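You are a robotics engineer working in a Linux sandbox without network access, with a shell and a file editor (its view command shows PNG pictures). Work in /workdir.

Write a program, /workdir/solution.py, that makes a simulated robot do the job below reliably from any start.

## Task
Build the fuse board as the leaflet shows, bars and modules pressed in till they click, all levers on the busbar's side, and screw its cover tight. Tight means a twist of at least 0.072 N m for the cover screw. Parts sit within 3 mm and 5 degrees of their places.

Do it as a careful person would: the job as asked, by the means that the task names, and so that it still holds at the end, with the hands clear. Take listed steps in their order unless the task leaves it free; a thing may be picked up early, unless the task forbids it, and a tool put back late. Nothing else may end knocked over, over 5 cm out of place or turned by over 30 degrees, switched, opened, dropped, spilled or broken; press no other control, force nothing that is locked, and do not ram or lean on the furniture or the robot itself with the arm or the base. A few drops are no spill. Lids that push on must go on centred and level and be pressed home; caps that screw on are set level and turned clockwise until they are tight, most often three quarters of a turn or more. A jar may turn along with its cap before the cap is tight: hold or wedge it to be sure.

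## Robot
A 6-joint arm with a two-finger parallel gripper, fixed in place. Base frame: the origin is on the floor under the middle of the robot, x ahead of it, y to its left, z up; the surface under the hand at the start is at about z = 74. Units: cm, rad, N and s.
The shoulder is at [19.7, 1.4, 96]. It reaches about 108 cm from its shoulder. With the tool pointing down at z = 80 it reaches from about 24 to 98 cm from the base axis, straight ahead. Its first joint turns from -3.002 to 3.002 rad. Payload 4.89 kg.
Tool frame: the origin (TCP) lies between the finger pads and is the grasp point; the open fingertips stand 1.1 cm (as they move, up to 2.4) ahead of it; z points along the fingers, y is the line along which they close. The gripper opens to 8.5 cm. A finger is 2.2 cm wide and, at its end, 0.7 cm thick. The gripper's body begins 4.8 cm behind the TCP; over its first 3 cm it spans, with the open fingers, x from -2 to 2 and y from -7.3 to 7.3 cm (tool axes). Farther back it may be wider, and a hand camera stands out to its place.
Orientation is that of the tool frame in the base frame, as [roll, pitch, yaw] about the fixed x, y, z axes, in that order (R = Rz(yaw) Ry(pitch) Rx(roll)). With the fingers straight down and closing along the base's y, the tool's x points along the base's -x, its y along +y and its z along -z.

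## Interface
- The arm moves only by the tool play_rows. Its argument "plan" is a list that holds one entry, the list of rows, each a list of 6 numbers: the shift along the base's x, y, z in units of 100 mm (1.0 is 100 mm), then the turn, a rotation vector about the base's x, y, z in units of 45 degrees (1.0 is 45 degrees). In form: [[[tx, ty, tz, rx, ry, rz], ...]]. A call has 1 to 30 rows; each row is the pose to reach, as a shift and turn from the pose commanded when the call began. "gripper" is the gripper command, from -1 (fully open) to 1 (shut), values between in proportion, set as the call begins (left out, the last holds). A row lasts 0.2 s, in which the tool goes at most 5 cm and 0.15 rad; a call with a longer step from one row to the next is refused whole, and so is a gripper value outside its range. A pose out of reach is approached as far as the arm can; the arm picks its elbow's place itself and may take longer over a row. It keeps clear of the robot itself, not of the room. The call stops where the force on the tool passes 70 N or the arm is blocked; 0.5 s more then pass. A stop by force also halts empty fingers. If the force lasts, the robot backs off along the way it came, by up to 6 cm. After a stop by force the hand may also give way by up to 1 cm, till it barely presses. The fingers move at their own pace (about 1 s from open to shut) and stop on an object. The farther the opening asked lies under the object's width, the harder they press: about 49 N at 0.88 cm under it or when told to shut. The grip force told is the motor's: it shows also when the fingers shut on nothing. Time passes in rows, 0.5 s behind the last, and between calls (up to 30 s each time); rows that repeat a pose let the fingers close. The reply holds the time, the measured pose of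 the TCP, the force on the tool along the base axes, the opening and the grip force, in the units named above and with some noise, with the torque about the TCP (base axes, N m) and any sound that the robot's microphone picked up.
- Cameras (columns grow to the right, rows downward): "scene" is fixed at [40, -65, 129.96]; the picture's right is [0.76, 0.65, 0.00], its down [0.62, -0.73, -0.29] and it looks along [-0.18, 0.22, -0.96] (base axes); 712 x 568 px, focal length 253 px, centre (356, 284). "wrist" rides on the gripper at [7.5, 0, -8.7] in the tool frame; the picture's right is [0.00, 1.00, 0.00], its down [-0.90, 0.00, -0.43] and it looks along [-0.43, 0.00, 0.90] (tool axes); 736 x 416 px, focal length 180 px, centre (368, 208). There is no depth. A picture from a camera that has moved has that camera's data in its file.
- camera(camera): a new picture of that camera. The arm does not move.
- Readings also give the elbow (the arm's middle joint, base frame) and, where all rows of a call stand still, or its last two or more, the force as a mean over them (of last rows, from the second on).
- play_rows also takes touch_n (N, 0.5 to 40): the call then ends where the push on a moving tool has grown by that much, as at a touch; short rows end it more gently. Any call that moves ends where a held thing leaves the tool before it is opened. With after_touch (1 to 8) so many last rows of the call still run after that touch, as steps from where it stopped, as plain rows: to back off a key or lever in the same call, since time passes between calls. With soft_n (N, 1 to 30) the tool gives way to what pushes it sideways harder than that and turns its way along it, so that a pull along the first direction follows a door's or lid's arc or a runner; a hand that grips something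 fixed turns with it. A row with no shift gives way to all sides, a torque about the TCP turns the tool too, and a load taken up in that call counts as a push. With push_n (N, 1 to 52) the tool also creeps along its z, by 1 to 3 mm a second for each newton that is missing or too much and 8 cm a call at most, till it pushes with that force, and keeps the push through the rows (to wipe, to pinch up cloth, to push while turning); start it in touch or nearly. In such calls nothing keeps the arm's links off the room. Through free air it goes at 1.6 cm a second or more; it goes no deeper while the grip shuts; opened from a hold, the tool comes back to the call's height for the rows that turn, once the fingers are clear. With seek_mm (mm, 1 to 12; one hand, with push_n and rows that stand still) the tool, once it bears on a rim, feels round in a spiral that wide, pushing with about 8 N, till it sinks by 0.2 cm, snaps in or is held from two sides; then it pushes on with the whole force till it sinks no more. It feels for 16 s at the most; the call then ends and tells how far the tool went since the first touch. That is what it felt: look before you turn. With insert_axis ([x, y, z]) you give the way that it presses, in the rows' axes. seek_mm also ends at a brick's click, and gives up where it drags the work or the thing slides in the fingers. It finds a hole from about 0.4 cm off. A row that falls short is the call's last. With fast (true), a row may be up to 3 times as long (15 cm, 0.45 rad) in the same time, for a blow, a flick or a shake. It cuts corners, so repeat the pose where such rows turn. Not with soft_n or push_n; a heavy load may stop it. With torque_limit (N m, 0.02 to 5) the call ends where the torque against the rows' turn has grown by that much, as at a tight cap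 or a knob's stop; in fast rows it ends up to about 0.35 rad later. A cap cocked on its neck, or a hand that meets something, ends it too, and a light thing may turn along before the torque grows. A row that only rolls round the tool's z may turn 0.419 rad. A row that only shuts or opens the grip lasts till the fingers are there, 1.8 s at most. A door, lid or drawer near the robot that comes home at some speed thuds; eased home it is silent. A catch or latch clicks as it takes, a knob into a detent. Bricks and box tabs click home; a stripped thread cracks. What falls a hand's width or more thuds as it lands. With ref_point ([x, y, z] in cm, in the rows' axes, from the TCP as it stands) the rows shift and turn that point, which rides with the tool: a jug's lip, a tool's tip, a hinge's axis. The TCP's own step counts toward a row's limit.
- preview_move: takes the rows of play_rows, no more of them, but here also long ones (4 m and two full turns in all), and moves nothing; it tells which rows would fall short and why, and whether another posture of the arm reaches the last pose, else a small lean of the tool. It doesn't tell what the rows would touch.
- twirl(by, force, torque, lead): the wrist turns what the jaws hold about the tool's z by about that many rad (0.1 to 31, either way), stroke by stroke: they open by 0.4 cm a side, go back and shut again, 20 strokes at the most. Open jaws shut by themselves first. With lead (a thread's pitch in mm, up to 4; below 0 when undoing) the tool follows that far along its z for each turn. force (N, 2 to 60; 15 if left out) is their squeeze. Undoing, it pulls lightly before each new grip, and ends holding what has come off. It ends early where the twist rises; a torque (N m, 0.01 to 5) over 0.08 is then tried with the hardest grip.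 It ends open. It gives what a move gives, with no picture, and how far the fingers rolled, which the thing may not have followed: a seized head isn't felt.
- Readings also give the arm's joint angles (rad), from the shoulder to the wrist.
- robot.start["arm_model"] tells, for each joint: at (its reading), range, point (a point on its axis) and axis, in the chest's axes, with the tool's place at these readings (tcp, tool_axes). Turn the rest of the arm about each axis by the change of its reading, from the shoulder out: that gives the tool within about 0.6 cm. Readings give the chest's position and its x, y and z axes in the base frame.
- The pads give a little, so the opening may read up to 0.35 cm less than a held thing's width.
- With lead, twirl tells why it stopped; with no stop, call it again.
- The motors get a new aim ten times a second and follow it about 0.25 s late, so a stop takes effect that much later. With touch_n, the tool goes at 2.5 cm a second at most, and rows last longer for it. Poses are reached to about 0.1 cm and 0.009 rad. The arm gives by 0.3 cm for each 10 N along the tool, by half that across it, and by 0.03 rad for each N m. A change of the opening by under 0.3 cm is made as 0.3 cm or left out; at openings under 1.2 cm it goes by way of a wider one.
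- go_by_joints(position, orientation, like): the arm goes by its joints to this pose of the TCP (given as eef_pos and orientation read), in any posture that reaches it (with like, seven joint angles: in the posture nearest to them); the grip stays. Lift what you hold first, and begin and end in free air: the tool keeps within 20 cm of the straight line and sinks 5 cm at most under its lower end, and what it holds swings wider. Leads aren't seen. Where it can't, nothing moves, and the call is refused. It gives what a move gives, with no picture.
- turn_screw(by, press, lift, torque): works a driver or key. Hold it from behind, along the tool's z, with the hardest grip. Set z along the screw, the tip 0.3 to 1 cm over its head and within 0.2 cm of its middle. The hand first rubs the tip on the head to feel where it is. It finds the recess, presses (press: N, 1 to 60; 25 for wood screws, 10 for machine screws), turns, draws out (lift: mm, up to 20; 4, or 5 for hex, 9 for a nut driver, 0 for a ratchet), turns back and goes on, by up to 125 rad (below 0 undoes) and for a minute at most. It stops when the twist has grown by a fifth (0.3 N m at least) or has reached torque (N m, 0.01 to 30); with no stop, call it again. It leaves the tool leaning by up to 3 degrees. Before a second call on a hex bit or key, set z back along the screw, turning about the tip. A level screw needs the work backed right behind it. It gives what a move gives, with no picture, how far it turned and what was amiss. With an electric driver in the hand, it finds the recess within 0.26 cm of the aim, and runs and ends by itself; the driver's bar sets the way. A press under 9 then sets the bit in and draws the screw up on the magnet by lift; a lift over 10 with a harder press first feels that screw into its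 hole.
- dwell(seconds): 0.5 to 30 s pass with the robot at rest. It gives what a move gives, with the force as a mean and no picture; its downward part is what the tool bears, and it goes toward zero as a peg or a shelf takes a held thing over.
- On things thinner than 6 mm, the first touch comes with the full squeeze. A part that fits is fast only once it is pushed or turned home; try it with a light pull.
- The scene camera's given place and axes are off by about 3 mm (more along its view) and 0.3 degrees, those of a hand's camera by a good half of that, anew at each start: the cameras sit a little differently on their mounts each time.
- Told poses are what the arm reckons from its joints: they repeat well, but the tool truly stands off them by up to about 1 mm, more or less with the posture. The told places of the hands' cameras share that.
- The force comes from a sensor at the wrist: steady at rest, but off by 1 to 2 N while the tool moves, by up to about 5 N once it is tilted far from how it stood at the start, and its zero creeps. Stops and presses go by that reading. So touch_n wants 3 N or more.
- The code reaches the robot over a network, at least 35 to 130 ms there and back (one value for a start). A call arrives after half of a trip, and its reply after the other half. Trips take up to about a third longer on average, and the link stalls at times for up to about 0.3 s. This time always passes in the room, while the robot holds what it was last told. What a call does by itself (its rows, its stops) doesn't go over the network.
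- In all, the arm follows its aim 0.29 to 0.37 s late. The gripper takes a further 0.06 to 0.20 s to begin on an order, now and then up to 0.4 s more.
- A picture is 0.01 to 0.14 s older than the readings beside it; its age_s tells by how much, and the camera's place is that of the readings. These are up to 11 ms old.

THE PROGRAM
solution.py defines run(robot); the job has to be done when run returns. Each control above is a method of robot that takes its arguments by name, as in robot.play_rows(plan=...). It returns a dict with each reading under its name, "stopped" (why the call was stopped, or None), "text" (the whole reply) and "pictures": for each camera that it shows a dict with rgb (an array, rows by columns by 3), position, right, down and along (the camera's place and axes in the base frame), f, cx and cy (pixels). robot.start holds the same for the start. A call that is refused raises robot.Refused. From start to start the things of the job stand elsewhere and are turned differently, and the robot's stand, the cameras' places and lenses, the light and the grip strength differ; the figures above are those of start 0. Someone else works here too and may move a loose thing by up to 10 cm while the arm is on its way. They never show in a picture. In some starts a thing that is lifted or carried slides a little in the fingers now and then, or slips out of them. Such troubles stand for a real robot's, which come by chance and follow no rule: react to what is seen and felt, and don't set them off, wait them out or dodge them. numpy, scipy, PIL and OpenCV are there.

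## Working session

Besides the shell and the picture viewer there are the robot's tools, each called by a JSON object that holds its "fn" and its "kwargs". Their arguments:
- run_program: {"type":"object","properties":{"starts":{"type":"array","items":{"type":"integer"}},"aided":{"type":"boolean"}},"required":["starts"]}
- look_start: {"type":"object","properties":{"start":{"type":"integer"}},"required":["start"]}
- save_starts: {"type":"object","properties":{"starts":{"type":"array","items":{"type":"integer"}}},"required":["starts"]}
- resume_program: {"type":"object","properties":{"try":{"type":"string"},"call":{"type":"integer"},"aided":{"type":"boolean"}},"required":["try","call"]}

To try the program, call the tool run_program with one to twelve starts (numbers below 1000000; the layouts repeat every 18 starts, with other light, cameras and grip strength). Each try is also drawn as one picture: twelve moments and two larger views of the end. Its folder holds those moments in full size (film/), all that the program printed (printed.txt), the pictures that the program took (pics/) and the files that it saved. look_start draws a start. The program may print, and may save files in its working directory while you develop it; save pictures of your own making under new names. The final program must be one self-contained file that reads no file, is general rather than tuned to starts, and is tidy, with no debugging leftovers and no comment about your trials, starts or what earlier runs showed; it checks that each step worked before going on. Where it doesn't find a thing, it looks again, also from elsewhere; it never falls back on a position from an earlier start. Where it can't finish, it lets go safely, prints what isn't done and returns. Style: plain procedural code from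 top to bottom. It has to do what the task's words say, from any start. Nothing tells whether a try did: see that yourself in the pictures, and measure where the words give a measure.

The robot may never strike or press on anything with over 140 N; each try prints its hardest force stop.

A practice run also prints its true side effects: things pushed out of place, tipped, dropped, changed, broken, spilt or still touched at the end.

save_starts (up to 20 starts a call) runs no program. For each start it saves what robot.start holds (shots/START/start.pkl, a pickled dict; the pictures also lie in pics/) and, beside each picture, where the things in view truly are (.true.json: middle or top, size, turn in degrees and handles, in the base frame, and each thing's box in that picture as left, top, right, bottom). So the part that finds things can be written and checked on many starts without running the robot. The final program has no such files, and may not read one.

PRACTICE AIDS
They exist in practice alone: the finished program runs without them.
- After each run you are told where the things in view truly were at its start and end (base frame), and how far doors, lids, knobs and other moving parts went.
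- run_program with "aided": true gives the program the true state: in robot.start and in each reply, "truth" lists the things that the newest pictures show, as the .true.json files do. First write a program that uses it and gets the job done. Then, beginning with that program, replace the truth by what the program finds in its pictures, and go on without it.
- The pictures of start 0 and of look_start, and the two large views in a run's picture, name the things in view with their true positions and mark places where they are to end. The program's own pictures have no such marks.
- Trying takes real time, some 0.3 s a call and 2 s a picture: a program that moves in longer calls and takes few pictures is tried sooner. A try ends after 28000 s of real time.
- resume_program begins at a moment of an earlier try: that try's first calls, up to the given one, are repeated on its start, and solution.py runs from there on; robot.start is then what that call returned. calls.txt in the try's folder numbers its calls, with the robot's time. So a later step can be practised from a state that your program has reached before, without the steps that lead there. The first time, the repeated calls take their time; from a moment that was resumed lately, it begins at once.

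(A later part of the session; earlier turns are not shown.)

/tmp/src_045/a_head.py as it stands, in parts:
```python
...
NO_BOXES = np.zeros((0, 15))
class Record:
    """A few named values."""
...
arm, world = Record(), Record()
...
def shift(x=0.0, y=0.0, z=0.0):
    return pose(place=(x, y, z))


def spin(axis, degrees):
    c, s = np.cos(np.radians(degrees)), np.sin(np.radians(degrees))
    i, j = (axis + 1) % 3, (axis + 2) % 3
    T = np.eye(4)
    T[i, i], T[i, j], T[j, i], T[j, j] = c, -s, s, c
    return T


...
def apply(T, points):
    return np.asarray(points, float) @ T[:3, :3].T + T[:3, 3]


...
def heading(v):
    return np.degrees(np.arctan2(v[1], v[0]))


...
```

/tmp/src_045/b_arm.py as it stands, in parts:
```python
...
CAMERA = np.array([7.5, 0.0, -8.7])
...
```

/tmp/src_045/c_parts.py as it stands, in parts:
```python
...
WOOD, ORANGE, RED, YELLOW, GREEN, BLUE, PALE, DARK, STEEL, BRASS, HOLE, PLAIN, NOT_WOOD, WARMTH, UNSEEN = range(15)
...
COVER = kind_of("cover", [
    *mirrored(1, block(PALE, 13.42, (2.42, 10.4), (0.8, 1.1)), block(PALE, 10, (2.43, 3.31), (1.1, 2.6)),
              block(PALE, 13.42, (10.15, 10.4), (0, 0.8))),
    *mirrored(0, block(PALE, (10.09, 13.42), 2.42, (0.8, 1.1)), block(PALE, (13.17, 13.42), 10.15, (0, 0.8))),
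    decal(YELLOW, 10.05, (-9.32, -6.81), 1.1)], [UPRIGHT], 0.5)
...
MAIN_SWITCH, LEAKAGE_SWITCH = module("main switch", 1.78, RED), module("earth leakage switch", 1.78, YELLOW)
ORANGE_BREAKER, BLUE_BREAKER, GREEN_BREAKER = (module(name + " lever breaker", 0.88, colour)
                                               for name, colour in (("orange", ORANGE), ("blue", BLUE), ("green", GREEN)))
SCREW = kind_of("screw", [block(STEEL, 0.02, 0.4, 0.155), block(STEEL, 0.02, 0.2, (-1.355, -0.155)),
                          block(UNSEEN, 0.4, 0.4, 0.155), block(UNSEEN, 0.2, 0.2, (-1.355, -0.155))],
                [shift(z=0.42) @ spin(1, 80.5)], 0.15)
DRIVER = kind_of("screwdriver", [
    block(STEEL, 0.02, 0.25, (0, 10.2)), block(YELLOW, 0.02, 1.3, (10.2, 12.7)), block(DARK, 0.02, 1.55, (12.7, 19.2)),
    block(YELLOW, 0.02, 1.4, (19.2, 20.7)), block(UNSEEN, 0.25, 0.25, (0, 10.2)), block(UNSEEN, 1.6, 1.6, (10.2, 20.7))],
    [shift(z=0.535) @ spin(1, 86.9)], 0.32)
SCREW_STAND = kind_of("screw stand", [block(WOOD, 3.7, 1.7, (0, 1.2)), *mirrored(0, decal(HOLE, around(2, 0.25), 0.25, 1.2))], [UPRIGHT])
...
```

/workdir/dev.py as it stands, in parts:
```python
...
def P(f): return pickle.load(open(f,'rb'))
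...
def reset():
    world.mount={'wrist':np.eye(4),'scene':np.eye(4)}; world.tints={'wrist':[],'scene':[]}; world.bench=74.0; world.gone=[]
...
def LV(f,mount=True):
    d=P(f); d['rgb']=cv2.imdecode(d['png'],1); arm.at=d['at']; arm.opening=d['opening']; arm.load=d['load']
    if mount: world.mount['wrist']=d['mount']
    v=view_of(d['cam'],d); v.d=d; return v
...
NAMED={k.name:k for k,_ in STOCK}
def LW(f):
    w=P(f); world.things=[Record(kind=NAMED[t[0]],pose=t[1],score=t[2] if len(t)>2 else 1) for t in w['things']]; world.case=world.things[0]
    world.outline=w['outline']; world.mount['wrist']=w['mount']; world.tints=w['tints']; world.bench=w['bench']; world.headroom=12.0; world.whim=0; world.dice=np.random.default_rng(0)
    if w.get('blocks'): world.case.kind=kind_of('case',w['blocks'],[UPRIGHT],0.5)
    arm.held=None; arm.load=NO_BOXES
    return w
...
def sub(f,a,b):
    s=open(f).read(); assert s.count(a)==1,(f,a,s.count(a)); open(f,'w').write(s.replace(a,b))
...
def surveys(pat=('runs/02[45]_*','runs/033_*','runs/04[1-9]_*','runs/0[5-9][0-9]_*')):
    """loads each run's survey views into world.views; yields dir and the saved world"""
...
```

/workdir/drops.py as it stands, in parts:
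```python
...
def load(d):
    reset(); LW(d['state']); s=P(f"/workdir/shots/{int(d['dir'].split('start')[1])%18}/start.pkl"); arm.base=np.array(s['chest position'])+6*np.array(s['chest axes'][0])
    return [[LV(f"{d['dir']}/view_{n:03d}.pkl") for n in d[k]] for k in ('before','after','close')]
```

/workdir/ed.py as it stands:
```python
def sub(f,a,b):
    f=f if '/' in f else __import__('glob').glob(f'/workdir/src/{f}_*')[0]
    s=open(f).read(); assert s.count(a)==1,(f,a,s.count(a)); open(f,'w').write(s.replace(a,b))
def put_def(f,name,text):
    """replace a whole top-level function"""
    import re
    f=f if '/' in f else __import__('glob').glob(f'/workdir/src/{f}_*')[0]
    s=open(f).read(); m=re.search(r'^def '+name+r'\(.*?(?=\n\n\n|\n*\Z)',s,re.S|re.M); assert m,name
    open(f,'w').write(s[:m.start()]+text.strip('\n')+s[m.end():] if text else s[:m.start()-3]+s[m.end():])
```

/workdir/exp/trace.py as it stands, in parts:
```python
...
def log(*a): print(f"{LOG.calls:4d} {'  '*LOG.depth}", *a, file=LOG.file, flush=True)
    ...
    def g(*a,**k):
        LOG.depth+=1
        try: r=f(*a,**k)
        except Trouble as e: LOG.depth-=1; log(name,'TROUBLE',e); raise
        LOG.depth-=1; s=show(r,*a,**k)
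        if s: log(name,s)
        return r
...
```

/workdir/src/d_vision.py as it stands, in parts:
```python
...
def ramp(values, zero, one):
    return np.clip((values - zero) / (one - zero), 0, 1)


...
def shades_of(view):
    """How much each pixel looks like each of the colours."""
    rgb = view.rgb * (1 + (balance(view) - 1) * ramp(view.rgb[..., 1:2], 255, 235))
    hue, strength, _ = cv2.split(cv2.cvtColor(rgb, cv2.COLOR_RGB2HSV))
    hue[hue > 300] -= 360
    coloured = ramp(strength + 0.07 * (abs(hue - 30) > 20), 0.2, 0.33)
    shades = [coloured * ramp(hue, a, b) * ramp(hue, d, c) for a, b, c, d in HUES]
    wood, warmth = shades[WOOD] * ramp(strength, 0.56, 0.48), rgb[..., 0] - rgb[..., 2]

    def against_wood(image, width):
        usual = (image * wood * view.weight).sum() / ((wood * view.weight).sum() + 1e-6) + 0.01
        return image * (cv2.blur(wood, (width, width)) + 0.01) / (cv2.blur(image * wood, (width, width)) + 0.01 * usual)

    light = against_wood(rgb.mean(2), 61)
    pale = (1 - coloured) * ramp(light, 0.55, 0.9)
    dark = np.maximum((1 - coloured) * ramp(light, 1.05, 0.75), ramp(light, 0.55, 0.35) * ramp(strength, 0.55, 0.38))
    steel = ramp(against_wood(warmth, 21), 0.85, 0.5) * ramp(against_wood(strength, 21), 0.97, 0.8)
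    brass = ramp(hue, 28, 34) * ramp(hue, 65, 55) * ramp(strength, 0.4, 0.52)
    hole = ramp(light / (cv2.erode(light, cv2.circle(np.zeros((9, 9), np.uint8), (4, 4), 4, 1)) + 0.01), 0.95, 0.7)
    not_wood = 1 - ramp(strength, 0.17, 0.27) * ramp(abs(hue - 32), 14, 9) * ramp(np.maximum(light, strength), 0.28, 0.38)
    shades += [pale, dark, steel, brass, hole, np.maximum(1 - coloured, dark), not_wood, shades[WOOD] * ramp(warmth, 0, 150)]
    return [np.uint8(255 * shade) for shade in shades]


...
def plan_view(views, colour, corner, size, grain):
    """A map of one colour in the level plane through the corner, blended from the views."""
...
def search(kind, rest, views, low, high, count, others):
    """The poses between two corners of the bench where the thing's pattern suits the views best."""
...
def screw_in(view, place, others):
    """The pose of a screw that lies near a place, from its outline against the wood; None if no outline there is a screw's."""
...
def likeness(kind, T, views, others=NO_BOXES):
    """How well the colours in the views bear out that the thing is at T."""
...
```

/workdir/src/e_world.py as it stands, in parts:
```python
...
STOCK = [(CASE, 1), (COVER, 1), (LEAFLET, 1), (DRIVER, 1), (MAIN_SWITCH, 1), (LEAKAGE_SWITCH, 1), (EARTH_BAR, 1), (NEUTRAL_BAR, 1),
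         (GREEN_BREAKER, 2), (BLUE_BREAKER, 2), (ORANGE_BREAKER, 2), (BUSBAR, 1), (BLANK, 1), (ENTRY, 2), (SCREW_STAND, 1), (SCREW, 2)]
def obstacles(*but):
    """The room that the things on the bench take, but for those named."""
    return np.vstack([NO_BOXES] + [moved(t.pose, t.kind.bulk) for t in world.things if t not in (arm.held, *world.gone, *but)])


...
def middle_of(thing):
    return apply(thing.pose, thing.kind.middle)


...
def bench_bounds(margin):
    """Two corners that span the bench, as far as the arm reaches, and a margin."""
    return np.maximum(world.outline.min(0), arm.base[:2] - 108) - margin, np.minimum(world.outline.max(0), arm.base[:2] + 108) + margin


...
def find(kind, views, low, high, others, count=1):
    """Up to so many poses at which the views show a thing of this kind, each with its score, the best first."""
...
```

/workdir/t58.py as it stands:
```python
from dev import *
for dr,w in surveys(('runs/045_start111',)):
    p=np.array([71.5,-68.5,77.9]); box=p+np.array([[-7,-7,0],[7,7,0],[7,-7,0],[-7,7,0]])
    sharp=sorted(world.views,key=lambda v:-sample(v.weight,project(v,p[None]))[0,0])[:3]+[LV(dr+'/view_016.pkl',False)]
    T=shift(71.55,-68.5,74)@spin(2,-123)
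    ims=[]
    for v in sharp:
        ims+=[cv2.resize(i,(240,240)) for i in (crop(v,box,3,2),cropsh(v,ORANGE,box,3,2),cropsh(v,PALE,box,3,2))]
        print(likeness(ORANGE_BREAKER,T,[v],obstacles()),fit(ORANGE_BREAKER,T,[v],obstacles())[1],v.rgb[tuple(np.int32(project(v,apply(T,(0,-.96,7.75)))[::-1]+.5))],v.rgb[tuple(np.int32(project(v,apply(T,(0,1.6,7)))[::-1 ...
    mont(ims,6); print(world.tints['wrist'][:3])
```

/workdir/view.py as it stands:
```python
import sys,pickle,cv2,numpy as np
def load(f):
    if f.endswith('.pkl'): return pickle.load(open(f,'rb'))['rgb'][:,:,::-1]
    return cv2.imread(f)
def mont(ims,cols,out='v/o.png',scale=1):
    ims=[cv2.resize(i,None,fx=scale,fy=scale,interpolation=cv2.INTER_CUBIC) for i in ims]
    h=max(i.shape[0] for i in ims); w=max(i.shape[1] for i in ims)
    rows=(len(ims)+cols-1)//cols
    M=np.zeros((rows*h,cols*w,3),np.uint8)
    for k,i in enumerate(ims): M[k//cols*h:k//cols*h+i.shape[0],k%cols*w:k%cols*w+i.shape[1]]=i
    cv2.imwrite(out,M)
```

View /workdir/v/o.png

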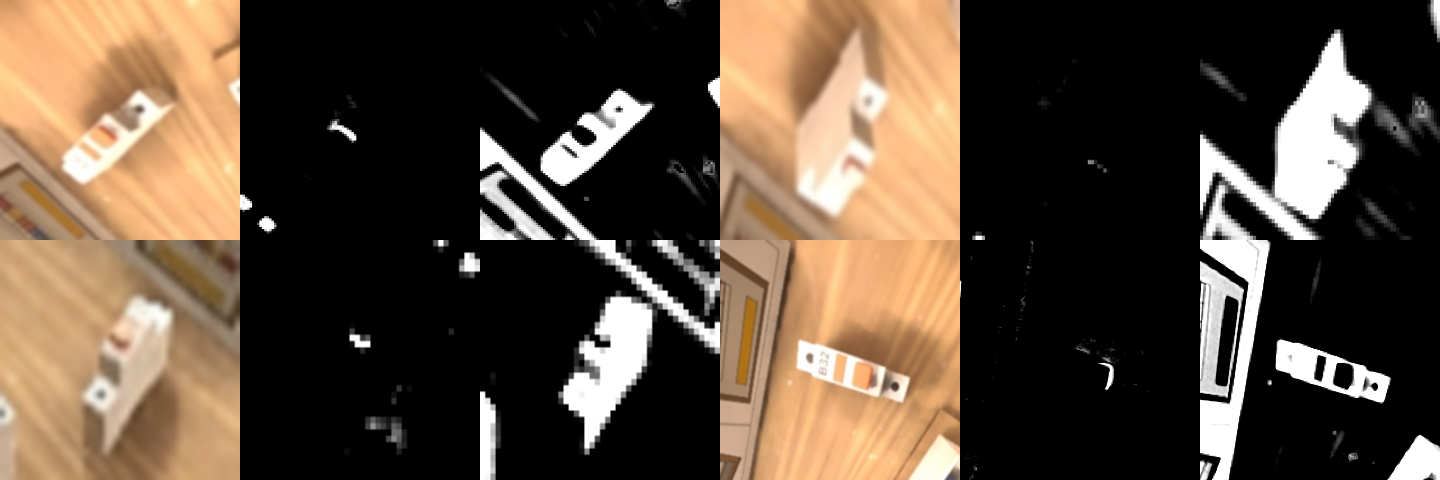

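```bash
cd /workdir && cat > /tmp/e.py <<'EOF'
import sys; sys.path.insert(0,'/workdir')
from ed import *
sub('d','''    wood, warmth = shades[WOOD]''','''    glaring = shades[WOOD] * ramp(view.rgb[..., 0], 244, 252)
    shades[ORANGE] = np.maximum(shades[ORANGE], glaring * ramp(cv2.blur(glaring, (41, 41)), 0.4, 0.2))
    wood, warmth = shades[WOOD]''')
sub('d','''"""How much each pixel looks like each of the colours."""''','''"""How much each pixel looks like each of the colours. In a glare, orange takes on the hue of wood."""''')
EOF
python /tmp/e.py; python t58.py; cat > t59.py <<'EOF'
from dev import *
from multiprocessing import Pool
import re,os
def one(dr):
    out=[]
    st=sorted(glob.glob(dr+'/state_0*'))
    if not st: return out
    reset(); LW(st[0]); s=P(f"/workdir/shots/{int(dr.split('start')[1])%18}/start.pkl"); arm.base=np.array(s['chest position'])+6*np.array(s['chest axes'][0])
    seen=set()
    for l in open(dr+'/log.txt'):
        m=re.search(r'confirm ([a-z ]+) (True|False) view (\d+) \[(.*?)\]',l)
        if not m or m[1] in('screw','case') or m[3] in seen or not any(w in m[1] for w in sys.argv[1].split(',')): continue
        seen.add(m[3]); k=NAMED[m[1]]; f=f'{dr}/view_{int(m[3]):03d}.pkl'; d=P(f); world.tints=d['tints']; v=LV(f)
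        if not d['truth']: continue
        o=np.array(m[4].split(),float); tr=[q for q in d['truth'] if k.name in q['name'] and (k is not COVER or 'screw' not in q['name'])]
        if not tr: continue
        q=min(tr,key=lambda q:np.linalg.norm(q['centre']-o)); p=np.array(q['centre'])
        if np.linalg.norm((p-o)[:2])>k.radius+3 or (k is not DRIVER and min(abs(q['tilt']-a) for a in (0,90))>3): continue
        world.things=[Record(kind=NAMED[n],pose=T) for n,T in d['things']]
        world.things=[t for t in world.things if not (t.kind is k and np.linalg.norm(middle_of(t)-p)<6)]
        arm.load=NO_BOXES
        r=find(k,[v],p[:2]-3,p[:2]+3,obstacles()); tw=0
        for twins in ([MAIN_SWITCH,LEAKAGE_SWITCH],[ORANGE_BREAKER,BLUE_BREAKER,GREEN_BREAKER]):
            if k in twins and r: tw=max(likeness(j,r[0][1],[v],obstacles()) for j in twins if j is not k)
        out.append((k.name,dr[-12:],m[3],m[2],r[0][0] if r else 0,np.linalg.norm(apply(r[0][1],k.middle)-p) if r else 9,tw,q['tilt']))
    return out
if __name__=='__main__':
    drs=[d for a in sys.argv[2:] for d in sorted(glob.glob('runs/'+a))]
    with Pool(2) as p: R=sum(p.map(one,drs,1),[])
    for n in dict.fromkeys(r[0] for r in R):
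        S=[r for r in R if r[0]==n]; print(n,len(S),np.percentile([r[4] for r in S],[0,5,50]).round(2),'twin max',round(max(r[6] for r in S),2))
        for r in S:
            if r[4]<0.38 and n not in('earth bar','neutral bar','screwdriver') or r[4]<0.2 or r[5]>0.4: print('    ',r[1:4],np.round(r[4:],2))
EOF
timeout 570 python t59.py breaker,switch,driver '045_*' '043_*'
```

```text
0.35352241236077847 0.6676035768476966 [254.6153  189.92236 126.20618] [252.97984 250.60008 241.348  ] [225.62312 164.29605 111.65438]
0.07026149663890238 0.6873823191209871 [254.97913 252.26389 233.42433] [254.99525 254.72617 253.55928] [224.11188 165.46832 114.70319]
0.15537999301757438 0.8524710884300896 [251.34566 216.76521 184.77599] [239.79176 235.68161 227.54906] [153.71352 115.54456  80.04481]
0.9573057054165727 0.8310483798956786 [254.66339  178.9722   114.887596] [254.68109 253.487   248.90671] [214.68819 155.60571 103.80534]
[array([1.3014715 , 1.        , 0.76456684], dtype=float32), array([1.3066366 , 1.        , 0.76018876], dtype=float32), array([1.3231454 , 1.        , 0.73778254], dtype=float32)]
main switch 27 [0.69 0.75 0.87] twin max 0.18
earth leakage switch 36 [0.59 0.67 0.89] twin max 0.18
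orange lever breaker 26 [0.57 0.76 0.9 ] twin max 0.18
blue lever breaker 24 [0.44 0.48 0.92] twin max 0.18
green lever breaker 19 [0.81 0.81 0.91] twin max 0.18
```

```bash
cd /workdir && grep -h "confirm screwdriver" runs/045_*/log.txt | head -3; grep -h "find screwdriver" runs/04[45]_*/log.txt | cut -c1-80 | sort -k4 | awk '{print $4}' | tr '\n' ' '; python - <<'EOF'
import pickle,glob
d=pickle.load(open(sorted(glob.glob('/workdir/runs/045_start110/view_*'))[-1],'rb')); print([q['name'] for q in d['truth']])
EOF
timeout 500 python t59.py bar,entry,cover,blank '045_start11[0-5]'
```

```text
1066    confirm screwdriver True view 182 [ 74.18 -11.36  74.54] yaw 39.6 up [-1.    0.    0.05] 
1088    confirm screwdriver True view 185 [ 21.18 -63.97  74.54] yaw 15.8 up [-1.    0.    0.05] 
1217    confirm screwdriver True view 197 [ 21.09 -63.87  74.54] yaw 14.4 up [-1.    0.    0.05] 
[(0.05, [(0.05, [(0.29, [(0.33, [(0.34, [(0.35, [(0.35, [(0.37, [(0.38, [(0.39, [(0.4, [(0.4, [(0.41, [(0.44, [(0.48, [(0.49, [(0.49, [(0.5, [(0.5, [(0.51, [(0.57, [(0.57, [(0.59, [(0.59, [(0.59, [(0.61, [(0.61, [(0.61, [(0.63, [(0.63, [(0.64, [(0.65, [(0.67, [(0.68, [(0.69, [(0.72, [] [] [] [] [] [] [] [] [] [] [] [] [] [] [] [] [] [] [] [] [] [] [] [] [] [] [] [] [] [] [] [] [] [] [] [] [] ['fuse board case', 'cable entry', 'cable entry', 'fuse board cover', 'earth bar', 'neutral bar', 'busbar', 'main switch', 'earth leakage switch', 'orange lever breaker', 'orange lever breaker', 'blue lever breaker', 'blue lever breaker', 'green lever breaker', 'green lever breaker', 'blanking module']
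busbar 14 [0.62 0.63 0.74] twin max 0
neutral bar 20 [0.25 0.29 0.71] twin max 0
earth bar 18 [0.35 0.39 0.71] twin max 0
     ('045_start115', '61', 'True') [ 0.63  0.43  0.   90.  ]
cable entry 13 [0.59 0.6  0.75] twin max 0
blanking module 4 [0.84 0.84 0.85] twin max 0
cover 2 [0.8  0.8  0.81] twin max 0
```

```bash
cd /workdir && cat > t60.py <<'EOF'
from dev import *
import re
for dr in sorted(glob.glob('runs/04[1-5]_*')):
    st=sorted(glob.glob(dr+'/state_0*'))
    if not st or not glob.glob(dr+'/log.txt'): continue
    reset(); LW(st[0]); s=P(f"/workdir/shots/{int(dr.split('start')[1])%18}/start.pkl"); arm.base=np.array(s['chest position'])+6*np.array(s['chest axes'][0])
    for l in open(dr+'/log.txt'):
        m=re.search(r'confirm screwdriver (True|False) view (\d+) \[(.*?)\] yaw (\S+)',l)
        if not m: continue
        f=f'{dr}/view_{int(m[2]):03d}.pkl'; d=P(f); world.tints=d['tints']; v=LV(f); arm.load=NO_BOXES
        p=np.array(m[3].split(),float)+10.35*spin(2,float(m[4]))[:3,0]
        world.things=[Record(kind=NAMED[n],pose=T) for n,T in d['things'] if n!='screwdriver']
        r=find(DRIVER,[v],p[:2]-3,p[:2]+3,obstacles())
        print(dr[-6:],m[1],m[2],[(round(float(s),2),(apply(T,DRIVER.middle)-p)[:2].round(1).tolist()) for s,T in r],end=' | ')
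EOF
python t60.py
```

```text
tart74 True 143 [(0.56, [-0.0, -0.0])] | tart74 True 146 [(0.64, [-0.0, -0.0])] | tart74 True 161 [(0.62, [0.0, -0.1])] | tart74 True 178 [(0.55, [-0.0, -0.0])] | tart79 True 97 [(0.5, [0.1, -0.1])] | tart79 True 118 [(0.52, [-0.1, 0.0])] | tart79 True 123 [(0.42, [0.1, -0.1])] | tart79 True 126 [(0.3, [-0.0, -0.0])] | tart79 True 139 [(0.35, [0.0, -0.0])] | tart79 True 140 [(0.43, [-0.0, -0.0])] | tart79 True 143 [(0.49, [-0.0, -0.0])] | tart80 True 108 [(0.6, [-0.0, -0.0])] | tart80 True 111 [(0.67, [-0.0, -0.0])] | tart83 True 109 [(0.65, [-0.0, -0.0])] | tart83 True 117 [(0.61, [-0.0, -0.0])] | tart83 True 120 [(0.61, [-0.0, 0.0])] | tart83 True 191 [(0.55, [-0.0, 0.0])] | tart92 True 20 [(0.47, [-0.1, 0.0])] | art103 True 13 [(0.59, [-0.0, -0.0])] | art110 True 182 [(0.61, [-0.0, -0.0])] | art110 True 185 [(0.66, [-0.0, -0.0])] | art110 True 197 [(0.62, [-0.0, 0.0])] | art110 True 198 [(0.63, [-0.0, -0.0])] | art110 True 201 [(0.6, [-0.0, 0.0])] | art111 True 15 [(0.54, [-0.0, -0.0])] | art114 True 190 [(0.65, [0.1, -0.1])] | art114 True 193 [(0.63, [-0.0, -0.0])] | art114 True 206 [(0.51, [-0.1, 0.0])] | art114 True 207 [(0.66, [0.0, -0.1])] | art114 True 211 [(0.63, [-0.0, -0.0])] | art114 True 212 [(0.52, [-0.1, 0.0])] | art114 True 213 [(0.58, [-0.0, -0.0])] | art114 True 216 [(0.6, [-0.0, -0.0])] | art117 True 351 [(0.49, [-0.0, -0.0])] | art117 True 354 [(0.7, [-0.0, -0.0])] | art117 True 367 [(0.67, [-0.0, -0.0])] | art117 True 368 [(0.69, [-0.0, -0.0])] | art117 True 371 [(0.47, [-0.0, -0.0])] | 
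```

```bash
cd /workdir && cat > t61.py <<'EOF'
from dev import *
for dr in sorted(glob.glob('runs/04[1-9]_*')+glob.glob('runs/05*')):
    st=sorted(glob.glob(dr+'/state_00*'))
    if not st: continue
    w=P(st[0]); names=[t[0] for t in w['things']]
    miss=[k.name for k,n in STOCK for _ in range(n-names.count(k.name))]
    if miss: print(dr[-12:],miss,end=' | ')
EOF
python t61.py; grep -h "seek_everywhere" runs/04[2-5]*/log.txt | awk '{$1="";print}' | sort | uniq -c
```

```text
/041_start75 ['green lever breaker', 'orange lever breaker', 'screw'] | /041_start77 ['screw'] | /041_start78 ['cover'] | /042_start93 ['cover', 'screwdriver', 'blanking module', 'cable entry', 'screw stand', 'screw', 'screw'] | /042_start95 ['screw'] | 043_start103 ['screw'] | 045_start109 ['leaflet'] | 045_start111 ['orange lever breaker', 'screw'] |       1  seek_everywhere cable entry False
      8  seek_everywhere orange lever breaker False
     12  seek_everywhere screwdriver False
```

```bash
cd /workdir && cat > t62.py <<'EOF'
from dev import *
L={}
for dr in sorted(glob.glob('runs/02[45]_*')+glob.glob('runs/03*')+glob.glob('runs/04[1-9]_*')):
    st=sorted(glob.glob(dr+'/state_00*'))
    n=int(dr.split('start')[1])%18
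    if not st or n not in (3,5,13): continue
    w=P(st[0]); print(n,dr[-12:],[(t[1][:2,3].round(0).tolist(),round(float(t[2]),2)) for t in w['things'] if t[0] in('screw','screw stand')])
EOF
python t62.py; grep -h "screw " runs/045_start111/log.txt | head -14 | cut -c1-170
```

```text
13 /025_start49 [([85.0, 29.0], 0.6), ([80.0, 10.0], 0.37), ([86.0, -59.0], 0.3)]
3 /041_start75 [([81.0, -10.0], 0.38), ([93.0, -5.0], 0.48)]
5 /041_start77 [([64.0, -13.0], 0.25), ([59.0, -31.0], 0.36)]
3 /042_start93 []
5 /042_start95 [([64.0, -13.0], 0.39), ([59.0, -32.0], 0.36)]
13 043_start103 [([84.0, 29.0], 0.56), ([82.0, 23.0], 0.34)]
3 045_start111 [([81.0, -10.0], 0.3), ([93.0, -5.0], 0.39)]
5 045_start113 [([64.0, -13.0], 0.57), ([48.0, -33.0], 0.25), ([59.0, -32.0], 0.22)]
  32    find screw stand [(0.3, [81.3, -10.0])]
  32    find screw [(0.39, [93.5, -5.0]), (0.16, [10.1, -77.0])]
  38    confirm screw True view 17 [93.37 -5.17 74.42] yaw -114.2 up [-0.99  0.    0.17] 
  41    confirm screw False view 18 [ 10.05 -77.03  74.42] yaw 111.3 up [-0.99  0.    0.17] 
  41    find screw [(0.18, [77.6, -13.3]), (0.16, [10.1, -77.0]), (0.14, [13.8, -80.8]), (0.11, [95.9, -0.6])]
  44    confirm screw False view 19 [ 10.05 -77.03  74.42] yaw 111.3 up [-0.99  0.    0.17] 
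  47    confirm screw False view 20 [ 10.05 -77.03  74.42] yaw 111.3 up [-0.99  0.    0.17] 
  49    confirm screw False view 21 [ 10.05 -77.03  74.42] yaw 111.3 up [-0.99  0.    0.17] 
  52    confirm screw False view 22 [ 10.05 -77.03  74.42] yaw 111.3 up [-0.99  0.    0.17] 
```

```bash
cd /workdir && cat > t63.py <<'EOF'
from dev import *
ims=[]
for dr,w in surveys(('runs/045_start111','runs/045_start113','runs/043_start103')):
    st=[t for t in world.things if t.kind is SCREW_STAND][0]; p=middle_of(st)
    for v in world.views: v.shades=v.shades+[np.uint8(np.clip(v.rgb[...,k],0,255)) for k in (2,1,0)]
    low=p[:2]-25
    im=np.uint8(255*np.dstack([plan_view(world.views,len(v.shades)-3+k,np.r_[low,74.3],(500,500),.1) for k in range(3)]))
    for t in world.things:
        if t.kind is SCREW: cv2.circle(im,tuple(np.int32((middle_of(t)[:2]-low)*10).tolist()),16,(255,0,255),1)
    ims.append(im); print(dr,p)
mont(ims,3)
EOF
python t63.py
```

```text
/workdir/runs/043_start103 [84.44346795 29.35983416 74.601     ]
/workdir/runs/045_start111 [ 81.27978016 -10.00082246  74.601     ]
/workdir/runs/045_start113 [ 63.54925494 -13.45790828  74.601     ]
```

View /workdir/v/o.png

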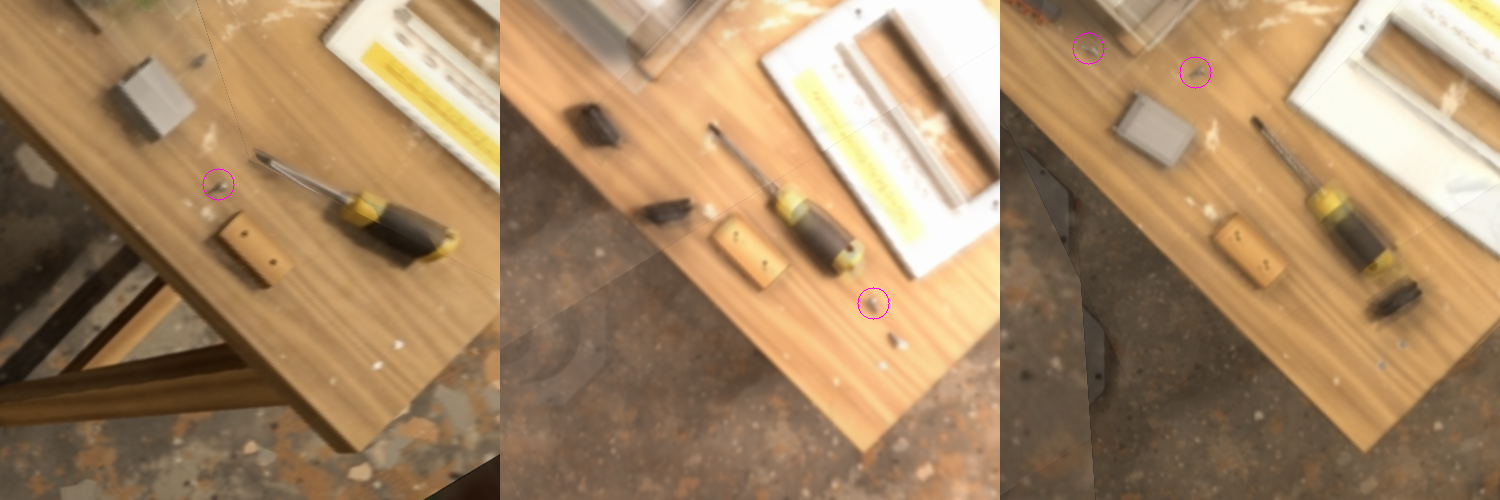

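```bash
cd /workdir && for r in 043_start103 042_start95 041_start77 041_start75; do echo $r; grep -h "find screw \|confirm screw " runs/$r/log.txt | head -9 | cut -c1-130; done
```

```text
043_start103
  28    find screw stand [(0.56, [84.4, 29.4])]
  28    find screw [(0.34, [80.9, 23.3]), (0.33, [31.9, -21.0])]
  42    confirm screw True view 18 [81.84 22.52 74.42] yaw -28.7 up [-0.99  0.    0.17] 
  45    confirm screw False view 19 [ 31.92 -21.02  74.42] yaw 72.5 up [-0.99  0.    0.17] 
  45    find screw [(0.33, [31.9, -21.0]), (0.26, [96.7, 41.0]), (0.24, [80.8, 23.3]), (0.23, [98.8, 38.7])]
  47    confirm screw False view 20 [ 31.92 -21.02  74.42] yaw 72.5 up [-0.99  0.    0.17] 
  50    confirm screw False view 21 [ 31.92 -21.02  74.42] yaw 72.5 up [-0.99  0.    0.17] 
  52    confirm screw False view 22 [ 31.92 -21.02  74.42] yaw 72.5 up [-0.99  0.    0.17] 
  54    confirm screw False view 23 [ 31.92 -21.02  74.42] yaw 72.5 up [-0.99  0.    0.17] 
042_start95
  41    find screw stand [(0.39, [63.6, -13.5])]
  41    find screw [(0.36, [57.6, -31.0]), (0.31, [60.0, -16.9])]
  45    confirm screw True view 19 [ 58.73 -31.6   74.42] yaw -31.2 up [-0.99  0.    0.17] 
  47    confirm screw False view 20 [ 59.96 -16.9   74.42] yaw 50.7 up [-0.99  0.    0.17] 
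  47    find screw [(0.31, [60.0, -16.9]), (0.19, [-0.7, -79.8]), (0.18, [58.6, -31.3]), (0.17, [86.7, -3.8])]
  49    confirm screw False view 21 [ 59.96 -16.9   74.42] yaw 50.7 up [-0.99  0.    0.17] 
  52    confirm screw False view 22 [ 59.96 -16.9   74.42] yaw 50.7 up [-0.99  0.    0.17] 
  55    confirm screw False view 23 [ 59.96 -16.9   74.42] yaw 50.7 up [-0.99  0.    0.17] 
  57    confirm screw False view 24 [ 59.96 -16.9   74.42] yaw 50.7 up [-0.99  0.    0.17] 
041_start77
  41    find screw stand [(0.25, [63.5, -13.4])]
  41    find screw [(0.36, [58.7, -31.4]), (0.23, [88.3, -51.7])]
  45    confirm screw True view 19 [ 58.69 -31.5   74.42] yaw -30.4 up [-0.99  0.    0.17] 
  47    confirm screw False view 20 [ 88.32 -51.7   74.42] yaw 33.0 up [-0.99  0.    0.17] 
  47    find screw [(0.23, [88.3, -51.7]), (0.23, [59.2, -17.6]), (0.17, [76.1, -1.9]), (0.14, [-0.6, -79.4])]
  49    confirm screw False view 21 [ 88.32 -51.7   74.42] yaw 33.0 up [-0.99  0.    0.17] 
  51    confirm screw False view 22 [ 88.32 -51.7   74.42] yaw 33.0 up [-0.99  0.    0.17] 
  53    confirm screw False view 23 [ 88.32 -51.7   74.42] yaw 33.0 up [-0.99  0.    0.17] 
  56    confirm screw False view 24 [ 88.32 -51.7   74.42] yaw 33.0 up [-0.99  0.    0.17] 
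041_start75
  37    find screw stand [(0.38, [81.2, -9.8])]
  37    find screw [(0.48, [93.2, -4.8]), (0.35, [95.8, -0.6])]
  47    confirm screw True view 20 [93.23 -5.02 74.42] yaw -115.6 up [-0.99  0.    0.17] 
  49    confirm screw False view 21 [95.85 -0.62 74.42] yaw -171.9 up [-0.99  0.    0.17] 
  49    find screw [(0.35, [95.8, -0.6]), (0.22, [28.3, -59.7]), (0.21, [17.1, -75.5]), (0.2, [93.8, 1.5])]
  51    confirm screw False view 22 [95.85 -0.62 74.42] yaw -171.9 up [-0.99  0.    0.17] 
  54    confirm screw False view 23 [95.85 -0.62 74.42] yaw -171.9 up [-0.99  0.    0.17] 
  56    confirm screw False view 24 [95.85 -0.62 74.42] yaw -171.9 up [-0.99  0.    0.17] 
  59    confirm screw False view 25 [95.85 -0.62 74.42] yaw -171.9 up [-0.99  0.    0.17] 
```

```bash
cd /workdir && cat > t64.py <<'EOF'
from dev import *
from multiprocessing import Pool
def true_screws():
    L={3:[np.array([95.9,-.6])],13:[np.array([79.5,10.4])]}
    for dr in sorted(glob.glob('runs/04[1-9]_*')):
        st=sorted(glob.glob(dr+'/state_00*')); n=int(dr.split('start')[1])%18
        for t in P(st[0])['things'] if st else []:
            p=apply(t[1],SCREW.middle)[:2]
            if t[0]=='screw' and all(np.linalg.norm(p-q)>2 for q in L.setdefault(n,[])): L[n].append(p)
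    return L
L=true_screws()
def one(dr):
    exec(__import__('os').environ.get('PRE',''),globals())
    for dr,w in surveys((dr,)):
        n=int(dr.split('start')[1])%18; world.things=[t for t in world.things if t.kind is not SCREW]
        r=find(SCREW,world.views,*bench_bounds(3),obstacles(),12); out=[]
        for p in L.get(n,[]):
            m=[(k,round(float(s),2)) for k,(s,T) in enumerate(r) if np.linalg.norm(middle_of(Record(kind=SCREW,pose=T))[:2]-p)<1.5]
            out.append(m[0] if m else None)
        return dr.split('start')[1],n,out
if __name__=='__main__':
    print({n:[p.round(0).tolist() for p in v] for n,v in sorted(L.items())})
    drs=[d for a in sys.argv[1:] for d in sorted(glob.glob('runs/'+a))]
    with Pool(2) as p: R=[r for r in p.map(one,drs,1) if r]
    print(' | '.join(f"{a}/{n} {o}" for a,n,o in sorted(R,key=lambda r:r[1])))
EOF
time timeout 570 python t64.py '04[1-5]_*'
```

```text
{0: [[80.0, 1.0], [59.0, -21.0]], 1: [[62.0, -7.0], [21.0, -47.0], [88.0, 10.0]], 2: [[75.0, -16.0], [69.0, -12.0]], 3: [[96.0, -1.0], [93.0, -4.0]], 4: [[66.0, -15.0], [63.0, -11.0]], 5: [[58.0, -31.0], [47.0, -34.0]], 6: [[71.0, -2.0], [50.0, -25.0]], 7: [[76.0, 13.0], [72.0, 16.0]], 8: [[66.0, -24.0], [59.0, -18.0]], 9: [[75.0, 6.0], [58.0, -18.0]], 10: [[87.0, -6.0], [65.0, -27.0]], 11: [[71.0, -6.0], [80.0, 7.0]], 12: [[56.0, -32.0], [21.0, -61.0]], 13: [[80.0, 10.0], [81.0, 23.0]], 14: [[70.0, -2.0], [77.0, 12.0]], 15: [[78.0, 14.0], [67.0, 3.0]]}
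72/0 [(0, 0.58), (1, 0.53)] | 90/0 [(0, 0.62), (1, 0.6)] | 108/0 [(0, 0.53), (1, 0.32)] | 73/1 [(0, 0.52), (2, 0.25), (1, 0.28)] | 91/1 [(0, 0.54), (2, 0.26), (1, 0.4)] | 109/1 [(0, 0.72), (3, 0.29), (1, 0.6)] | 74/2 [(0, 0.59), (1, 0.54)] | 92/2 [(1, 0.2), (0, 0.23)] | 110/2 [(0, 0.58), (1, 0.46)] | 75/3 [(1, 0.35), (0, 0.5)] | 93/3 [None, None] | 111/3 [(5, 0.14), (0, 0.35)] | 76/4 [(0, 0.59), (1, 0.51)] | 94/4 [(1, 0.31), (0, 0.42)] | 112/4 [(0, 0.59), (1, 0.57)] | 77/5 [(0, 0.36), (1, 0.27)] | 95/5 [(0, 0.5), (1, 0.37)] | 113/5 [(0, 0.55), (1, 0.54)] | 78/6 [(0, 0.49), (1, 0.4)] | 96/6 [(1, 0.36), (0, 0.38)] | 114/6 [(0, 0.61), (1, 0.55)] | 79/7 [(1, 0.26), (0, 0.29)] | 97/7 [(0, 0.62), (1, 0.61)] | 115/7 [(1, 0.37), (0, 0.51)] | 80/8 [(1, 0.54), (0, 0.58)] | 98/8 [(1, 0.45), (0, 0.48)] | 116/8 [(1, 0.56), (0, 0.64)] | 81/9 [(1, 0.4), (0, 0.45)] | 99/9 [(1, 0.45), (0, 0.51)] | 117/9 [(1, 0.52), (0, 0.52)] | 82/10 [(0, 0.39), (1, 0.27)] | 100/10 [(0, 0.51), (2, 0.32)] | 118/10 [(0, 0.32), (2, 0.21)] | 83/11 [(0, 0.51), (1, 0.45)] | 101/11 [(0, 0.63), (1, 0.59)] | 119/11 [(1, 0.34), (0, 0.39)] | 102/12 [(1, 0.38), (2, 0.28)] | 103/13 [None, (0, 0.38)] | 104/14 [(0, 0.52), (1, 0.43)] | 105/15 [(1, 0.44), (0, 0.51)]
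real	1m17.924s
user	2m33.175s
sys	0m1.184s
```

```bash
cd /workdir && cat > t65.py <<'EOF'
from dev import *
import re
D=[]
for dr in sorted(glob.glob('runs/04[1-9]_*')):
    st=sorted(glob.glob(dr+'/state_00*'))
    if not st: continue
    cands=[]; seen=set()
    for l in open(dr+'/log.txt'):
        if 'survey DONE' in l: break
        m=re.search(r'find screw (\[.*\])',l)
        if m: cands=[np.array(c[1]) for c in eval(m[1])]+cands
        m=re.search(r'confirm screw (True|False) view (\d+) ',l)
        if m and m[2] not in seen:
            seen.add(m[2]); f=f'{dr}/view_{int(m[2]):03d}.pkl'; d=P(f); at=d['at']; eye=apply(at,CAMERA); z=at[:3,2]; g=eye+z*(74.4-eye[2])/z[2]
            c=min(cands,key=lambda c:np.linalg.norm(c-g[:2]))
            if np.linalg.norm(c-g[:2])<1.5: D.append(dict(dr=dr,f=f,ok=m[1]=='True',place=np.r_[g[:2],74.4],state=st[0]))
pickle.dump(D,open('screwviews.pkl','wb')); print(len(D),sum(d['ok'] for d in D))
def tile(d,n=80):
    reset(); LW(d['state']); v=LV(d['f']); v.shades=v.shades+[np.uint8(np.clip(v.rgb[...,k],0,255)) for k in (2,1,0)]
    im=np.uint8(255*np.dstack([plan_view([v],len(v.shades)-3+k,np.r_[d['place'][:2]-2,74.33],(n,n),4/n) for k in range(3)]))
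    cv2.putText(im,d['dr'].split('start')[1]+' '+str(D.index(d) if 0 else [id(x) for x in D].index(id(d))),(1,9),0,.32,(255,0,0) if d['ok'] else (0,0,255),1); return im
if __name__=='__main__': mont([tile(d) for d in sorted(D,key=lambda d:not d['ok'])],18)
EOF
python t65.py
```

```text
115 73
```

View /workdir/v/o.png

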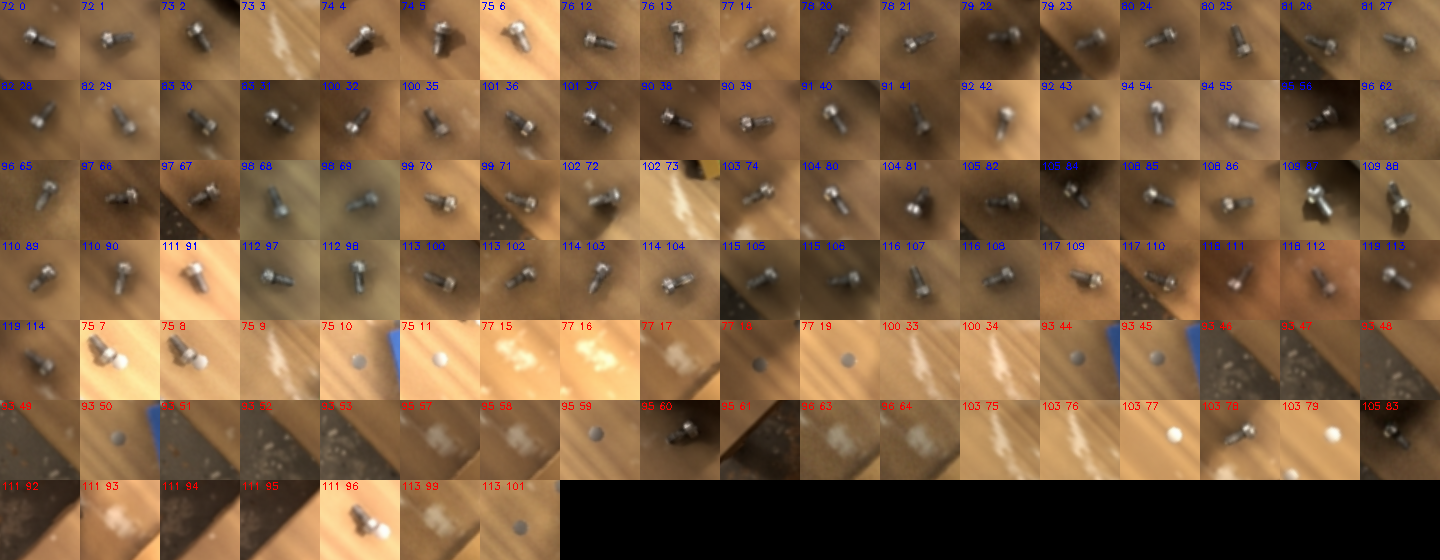

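```bash
cd /workdir && cat > t66.py <<'EOF'
from dev import *
D=P('screwviews.pkl'); FALSE={3,73}; TRUE={7,8,96,60,78,83}
M=[];Lm=[]
for k,d in enumerate(D):
    reset(); LW(d['state']); world.tints=P(d['f'])['tints']; v=LV(d['f']); d['true']=(d['ok'] and k not in FALSE) or k in TRUE
    d['T']=screw_in(v,d['place'],NO_BOXES); low=d['place'][:2]-3
    v.shades=v.shades+[np.uint8(np.clip(v.rgb.mean(2),0,255))]
    d['steel'],d['light']=(plan_view([v],c,np.r_[low,74.33],(150,150),.04) for c in (STEEL,len(v.shades)-1))
    if d['true'] and d['T'] is not None:
        T=d['T']; c=(apply(T,SCREW.middle)[:2]-low)/.04; A=shift(*c)@spin(2,heading(T[:3,2]))@shift(-40,-40)
        M.append(cv2.warpAffine(d['steel'],A[:2,[0,1,3]],(81,81),flags=cv2.WARP_INVERSE_MAP|1)); l=cv2.warpAffine(d['light'],A[:2,[0,1,3]],(81,81),flags=cv2.WARP_INVERSE_MAP|1,borderMode=1); Lm.append(l/np.median(l))
pickle.dump(D,open('screwmaps.pkl','wb'))
m=np.mean(M,0); print(len(M)); np.set_printoptions(linewidth=200)
print(np.int32(m[26:55:2,14:68:2]*9.99)); print(np.int32(np.mean(Lm,0)[28:53:3,14:68:3]*100))
EOF
python t66.py
```

```text
73
[[0 0 0 0 0 0 0 0 0 0 0 0 0 0 0 0 0 0 0 0 0 0 0 0 0 0 0]
 [0 0 0 0 0 0 0 0 0 0 0 0 0 0 0 0 0 0 1 1 1 0 0 0 0 0 0]
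 [0 0 0 0 0 0 0 0 0 0 0 0 0 0 0 0 1 3 5 5 5 4 2 0 0 0 0]
 [0 0 0 0 0 0 0 0 0 0 0 0 0 0 0 1 4 7 8 9 9 8 5 1 0 0 0]
 [0 0 0 0 2 3 4 4 4 4 4 4 4 4 4 5 8 9 9 9 9 9 8 3 0 0 0]
 [0 0 0 3 7 8 9 9 9 9 9 9 9 9 8 9 9 9 9 9 9 9 9 5 1 0 0]
 [0 0 2 7 9 9 9 9 9 9 9 9 9 9 9 9 9 9 9 9 9 9 9 6 2 0 0]
 [0 0 2 8 9 9 9 9 9 9 9 9 9 9 9 9 9 9 9 9 9 9 9 7 2 0 0]
 [0 0 2 6 9 9 9 9 9 9 9 9 9 9 9 9 9 9 9 9 9 9 9 7 2 0 0]
 [0 0 0 3 6 8 8 9 9 9 9 9 9 9 8 9 9 9 9 9 9 9 9 6 1 0 0]
 [0 0 0 0 1 3 4 4 5 5 5 5 5 5 4 5 7 9 9 9 9 9 8 4 0 0 0]
 [0 0 0 0 0 0 0 0 0 0 0 0 0 0 0 1 4 7 8 8 8 7 5 1 0 0 0]
 [0 0 0 0 0 0 0 0 0 0 0 0 0 0 0 0 1 3 5 5 5 4 2 0 0 0 0]
 [0 0 0 0 0 0 0 0 0 0 0 0 0 0 0 0 0 0 1 1 1 0 0 0 0 0 0]
 [0 0 0 0 0 0 0 0 0 0 0 0 0 0 0 0 0 0 0 0 0 0 0 0 0 0 0]]
[[104 100  97  94  91  88  86  84  83  82  82  85  87  89  90  93  94  95]
 [102  98  95  91  87  84  81  80  79  78  78  88  99 100  98  91  92  93]
 [101  98  94  87  83  80  77  76  74  70  71 102 132 133 125  96  89  91]
 [101  99  97  96  96  94  91  87  82  75  74 120 157 159 150 105  87  89]
 [102 101 107 110 111 110 106 100  94  85  81 124 149 154 155 106  86  87]
 [102 101  98  94  93  92  90  86  82  75  72 111 138 147 142 103  86  86]
 [103 100  96  86  80  77  75  73  70  65  65  90 116 124 116  92  85  86]
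 [103 101  97  92  86  82  79  76  74  72  70  79  93  96  95  86  86  88]
 [104 101  98  94  89  86  82  79  77  76  75  77  82  84  86  87  88  90]]
```

```bash
cd /workdir && cat > t67.py <<'EOF'
from dev import *
D=P('screwmaps.pkl'); grain=.04
def outline(yaw):
    x,y=np.tensordot(spin(2,-yaw)[:2,:2],(np.indices((61,61))[::-1]-30)*grain,1)
    off=np.minimum(0.36*(np.hypot((x-0.5)/0.34,y/0.42)-1),np.maximum(abs(x+0.2)-0.56,abs(y)-0.23))
    return np.float32(ramp(off,.04,-.04)),np.float32(ramp(off,-.04,.04)*ramp(off,.24,.16)),x,y
K=[outline(y) for y in range(0,360,4)]
R=[]
for k,d in enumerate(D):
    S=np.array([cv2.filter2D(d['steel'],-1,a/a.sum()-b/b.sum(),borderType=cv2.BORDER_CONSTANT) for a,b,_,_ in K])[:,30:-30,30:-30]
    n,j,i=np.unravel_index(S.argmax(),S.shape); a,b,x,y=K[n]; l=d['light'][j:j+61,i:i+61]; c=d['place'][:2]-3+(np.array([i,j])+30)*grain
    shade=np.percentile(l[(a+b>.5)],15)/np.median(l); br=np.mean(l[(a>.5)&(x<.1)])/np.median(l)
    e=(np.linalg.norm(c-apply(d['T'],SCREW.middle)[:2]),(heading(d['T'][:3,2])-4*n+180)%360-180) if d['T'] is not None else (-1,0)
    R.append((k,d['true'],S.max(),shade,br,*e,4*n))
R=np.array(R); np.set_printoptions(suppress=True,linewidth=200,precision=2)
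T=R[R[:,1]==1]; F=R[R[:,1]==0]
print('true',np.percentile(T[:,2:7],[0,5,50,95,100],axis=0)); print(T[(T[:,5]<0)|(T[:,2]<.6)|(T[:,3]>.9)|(abs(T[:,6])>8)]); print('false'); print(F[F[:,2]>.45])
EOF
python t67.py
```

```text
true [[ 0.64  0.46  0.72 -1.   -3.07]
 [ 0.7   0.54  0.75 -0.2  -2.11]
 [ 0.77  0.74  0.92  0.02 -0.15]
 [ 0.8   0.84  1.09  0.04  1.95]
 [ 0.81  0.86  1.75  0.05  2.76]]
[[  7.     1.     0.69   0.63   0.73  -1.     0.    48.  ]
 [  8.     1.     0.71   0.63   0.73  -1.     0.    48.  ]
 [ 83.     1.     0.7    0.48   1.05  -1.     0.   228.  ]
 [ 96.     1.     0.7    0.57   0.72  -1.     0.    48.  ]]
false
[[  3.     0.     0.53   1.01   1.25   0.02   1.11  76.  ]
 [  9.     0.     0.58   1.03   1.29  -1.     0.    76.  ]
 [ 10.     0.     0.57   0.8    0.85  -1.     0.   320.  ]
 [ 11.     0.     0.49   0.96   1.02  -1.     0.   200.  ]
 [ 15.     0.     0.51   1.01   1.14  -1.     0.    20.  ]
 [ 16.     0.     0.47   0.98   1.06  -1.     0.   328.  ]
 [ 17.     0.     0.53   1.02   1.25  -1.     0.   228.  ]
 [ 18.     0.     0.48   0.86   0.9   -1.     0.   324.  ]
 [ 19.     0.     0.48   0.86   0.96  -1.     0.    32.  ]
 [ 33.     0.     0.6    1.01   1.27  -1.     0.    76.  ]
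 [ 34.     0.     0.61   1.01   1.26  -1.     0.    76.  ]
 [ 44.     0.     0.5    0.9    0.99  -1.     0.   312.  ]
 [ 45.     0.     0.51   0.9    0.99  -1.     0.   312.  ]
 [ 50.     0.     0.53   0.9    0.99  -1.     0.   308.  ]
 [ 57.     0.     0.55   1.06   1.3   -1.     0.   228.  ]
 [ 58.     0.     0.55   1.05   1.29  -1.     0.   224.  ]
 [ 59.     0.     0.48   0.89   0.97  -1.     0.   256.  ]
 [ 61.     0.     0.52   0.47   0.86  -1.     0.   132.  ]
 [ 63.     0.     0.5    1.     1.24  -1.     0.   224.  ]
 [ 64.     0.     0.52   1.02   1.24  -1.     0.   228.  ]
 [ 73.     0.     0.58   1.01   1.25   0.08   2.5   76.  ]
 [ 75.     0.     0.63   0.98   1.21  -1.     0.    76.  ]
 [ 76.     0.     0.63   0.99   1.21  -1.     0.    76.  ]
 [ 77.     0.     0.49   0.96   0.99  -1.     0.    24.  ]
 [ 79.     0.     0.48   0.96   1.05  -1.     0.   208.  ]
 [ 92.     0.     0.46   0.81   0.86  -1.     0.   316.  ]
 [ 95.     0.     0.5    0.73   0.78  -1.     0.   136.  ]
 [ 99.     0.     0.54   1.03   1.24  -1.     0.   228.  ]
 [101.     0.     0.48   0.84   0.99  -1.     0.    12.  ]]
```

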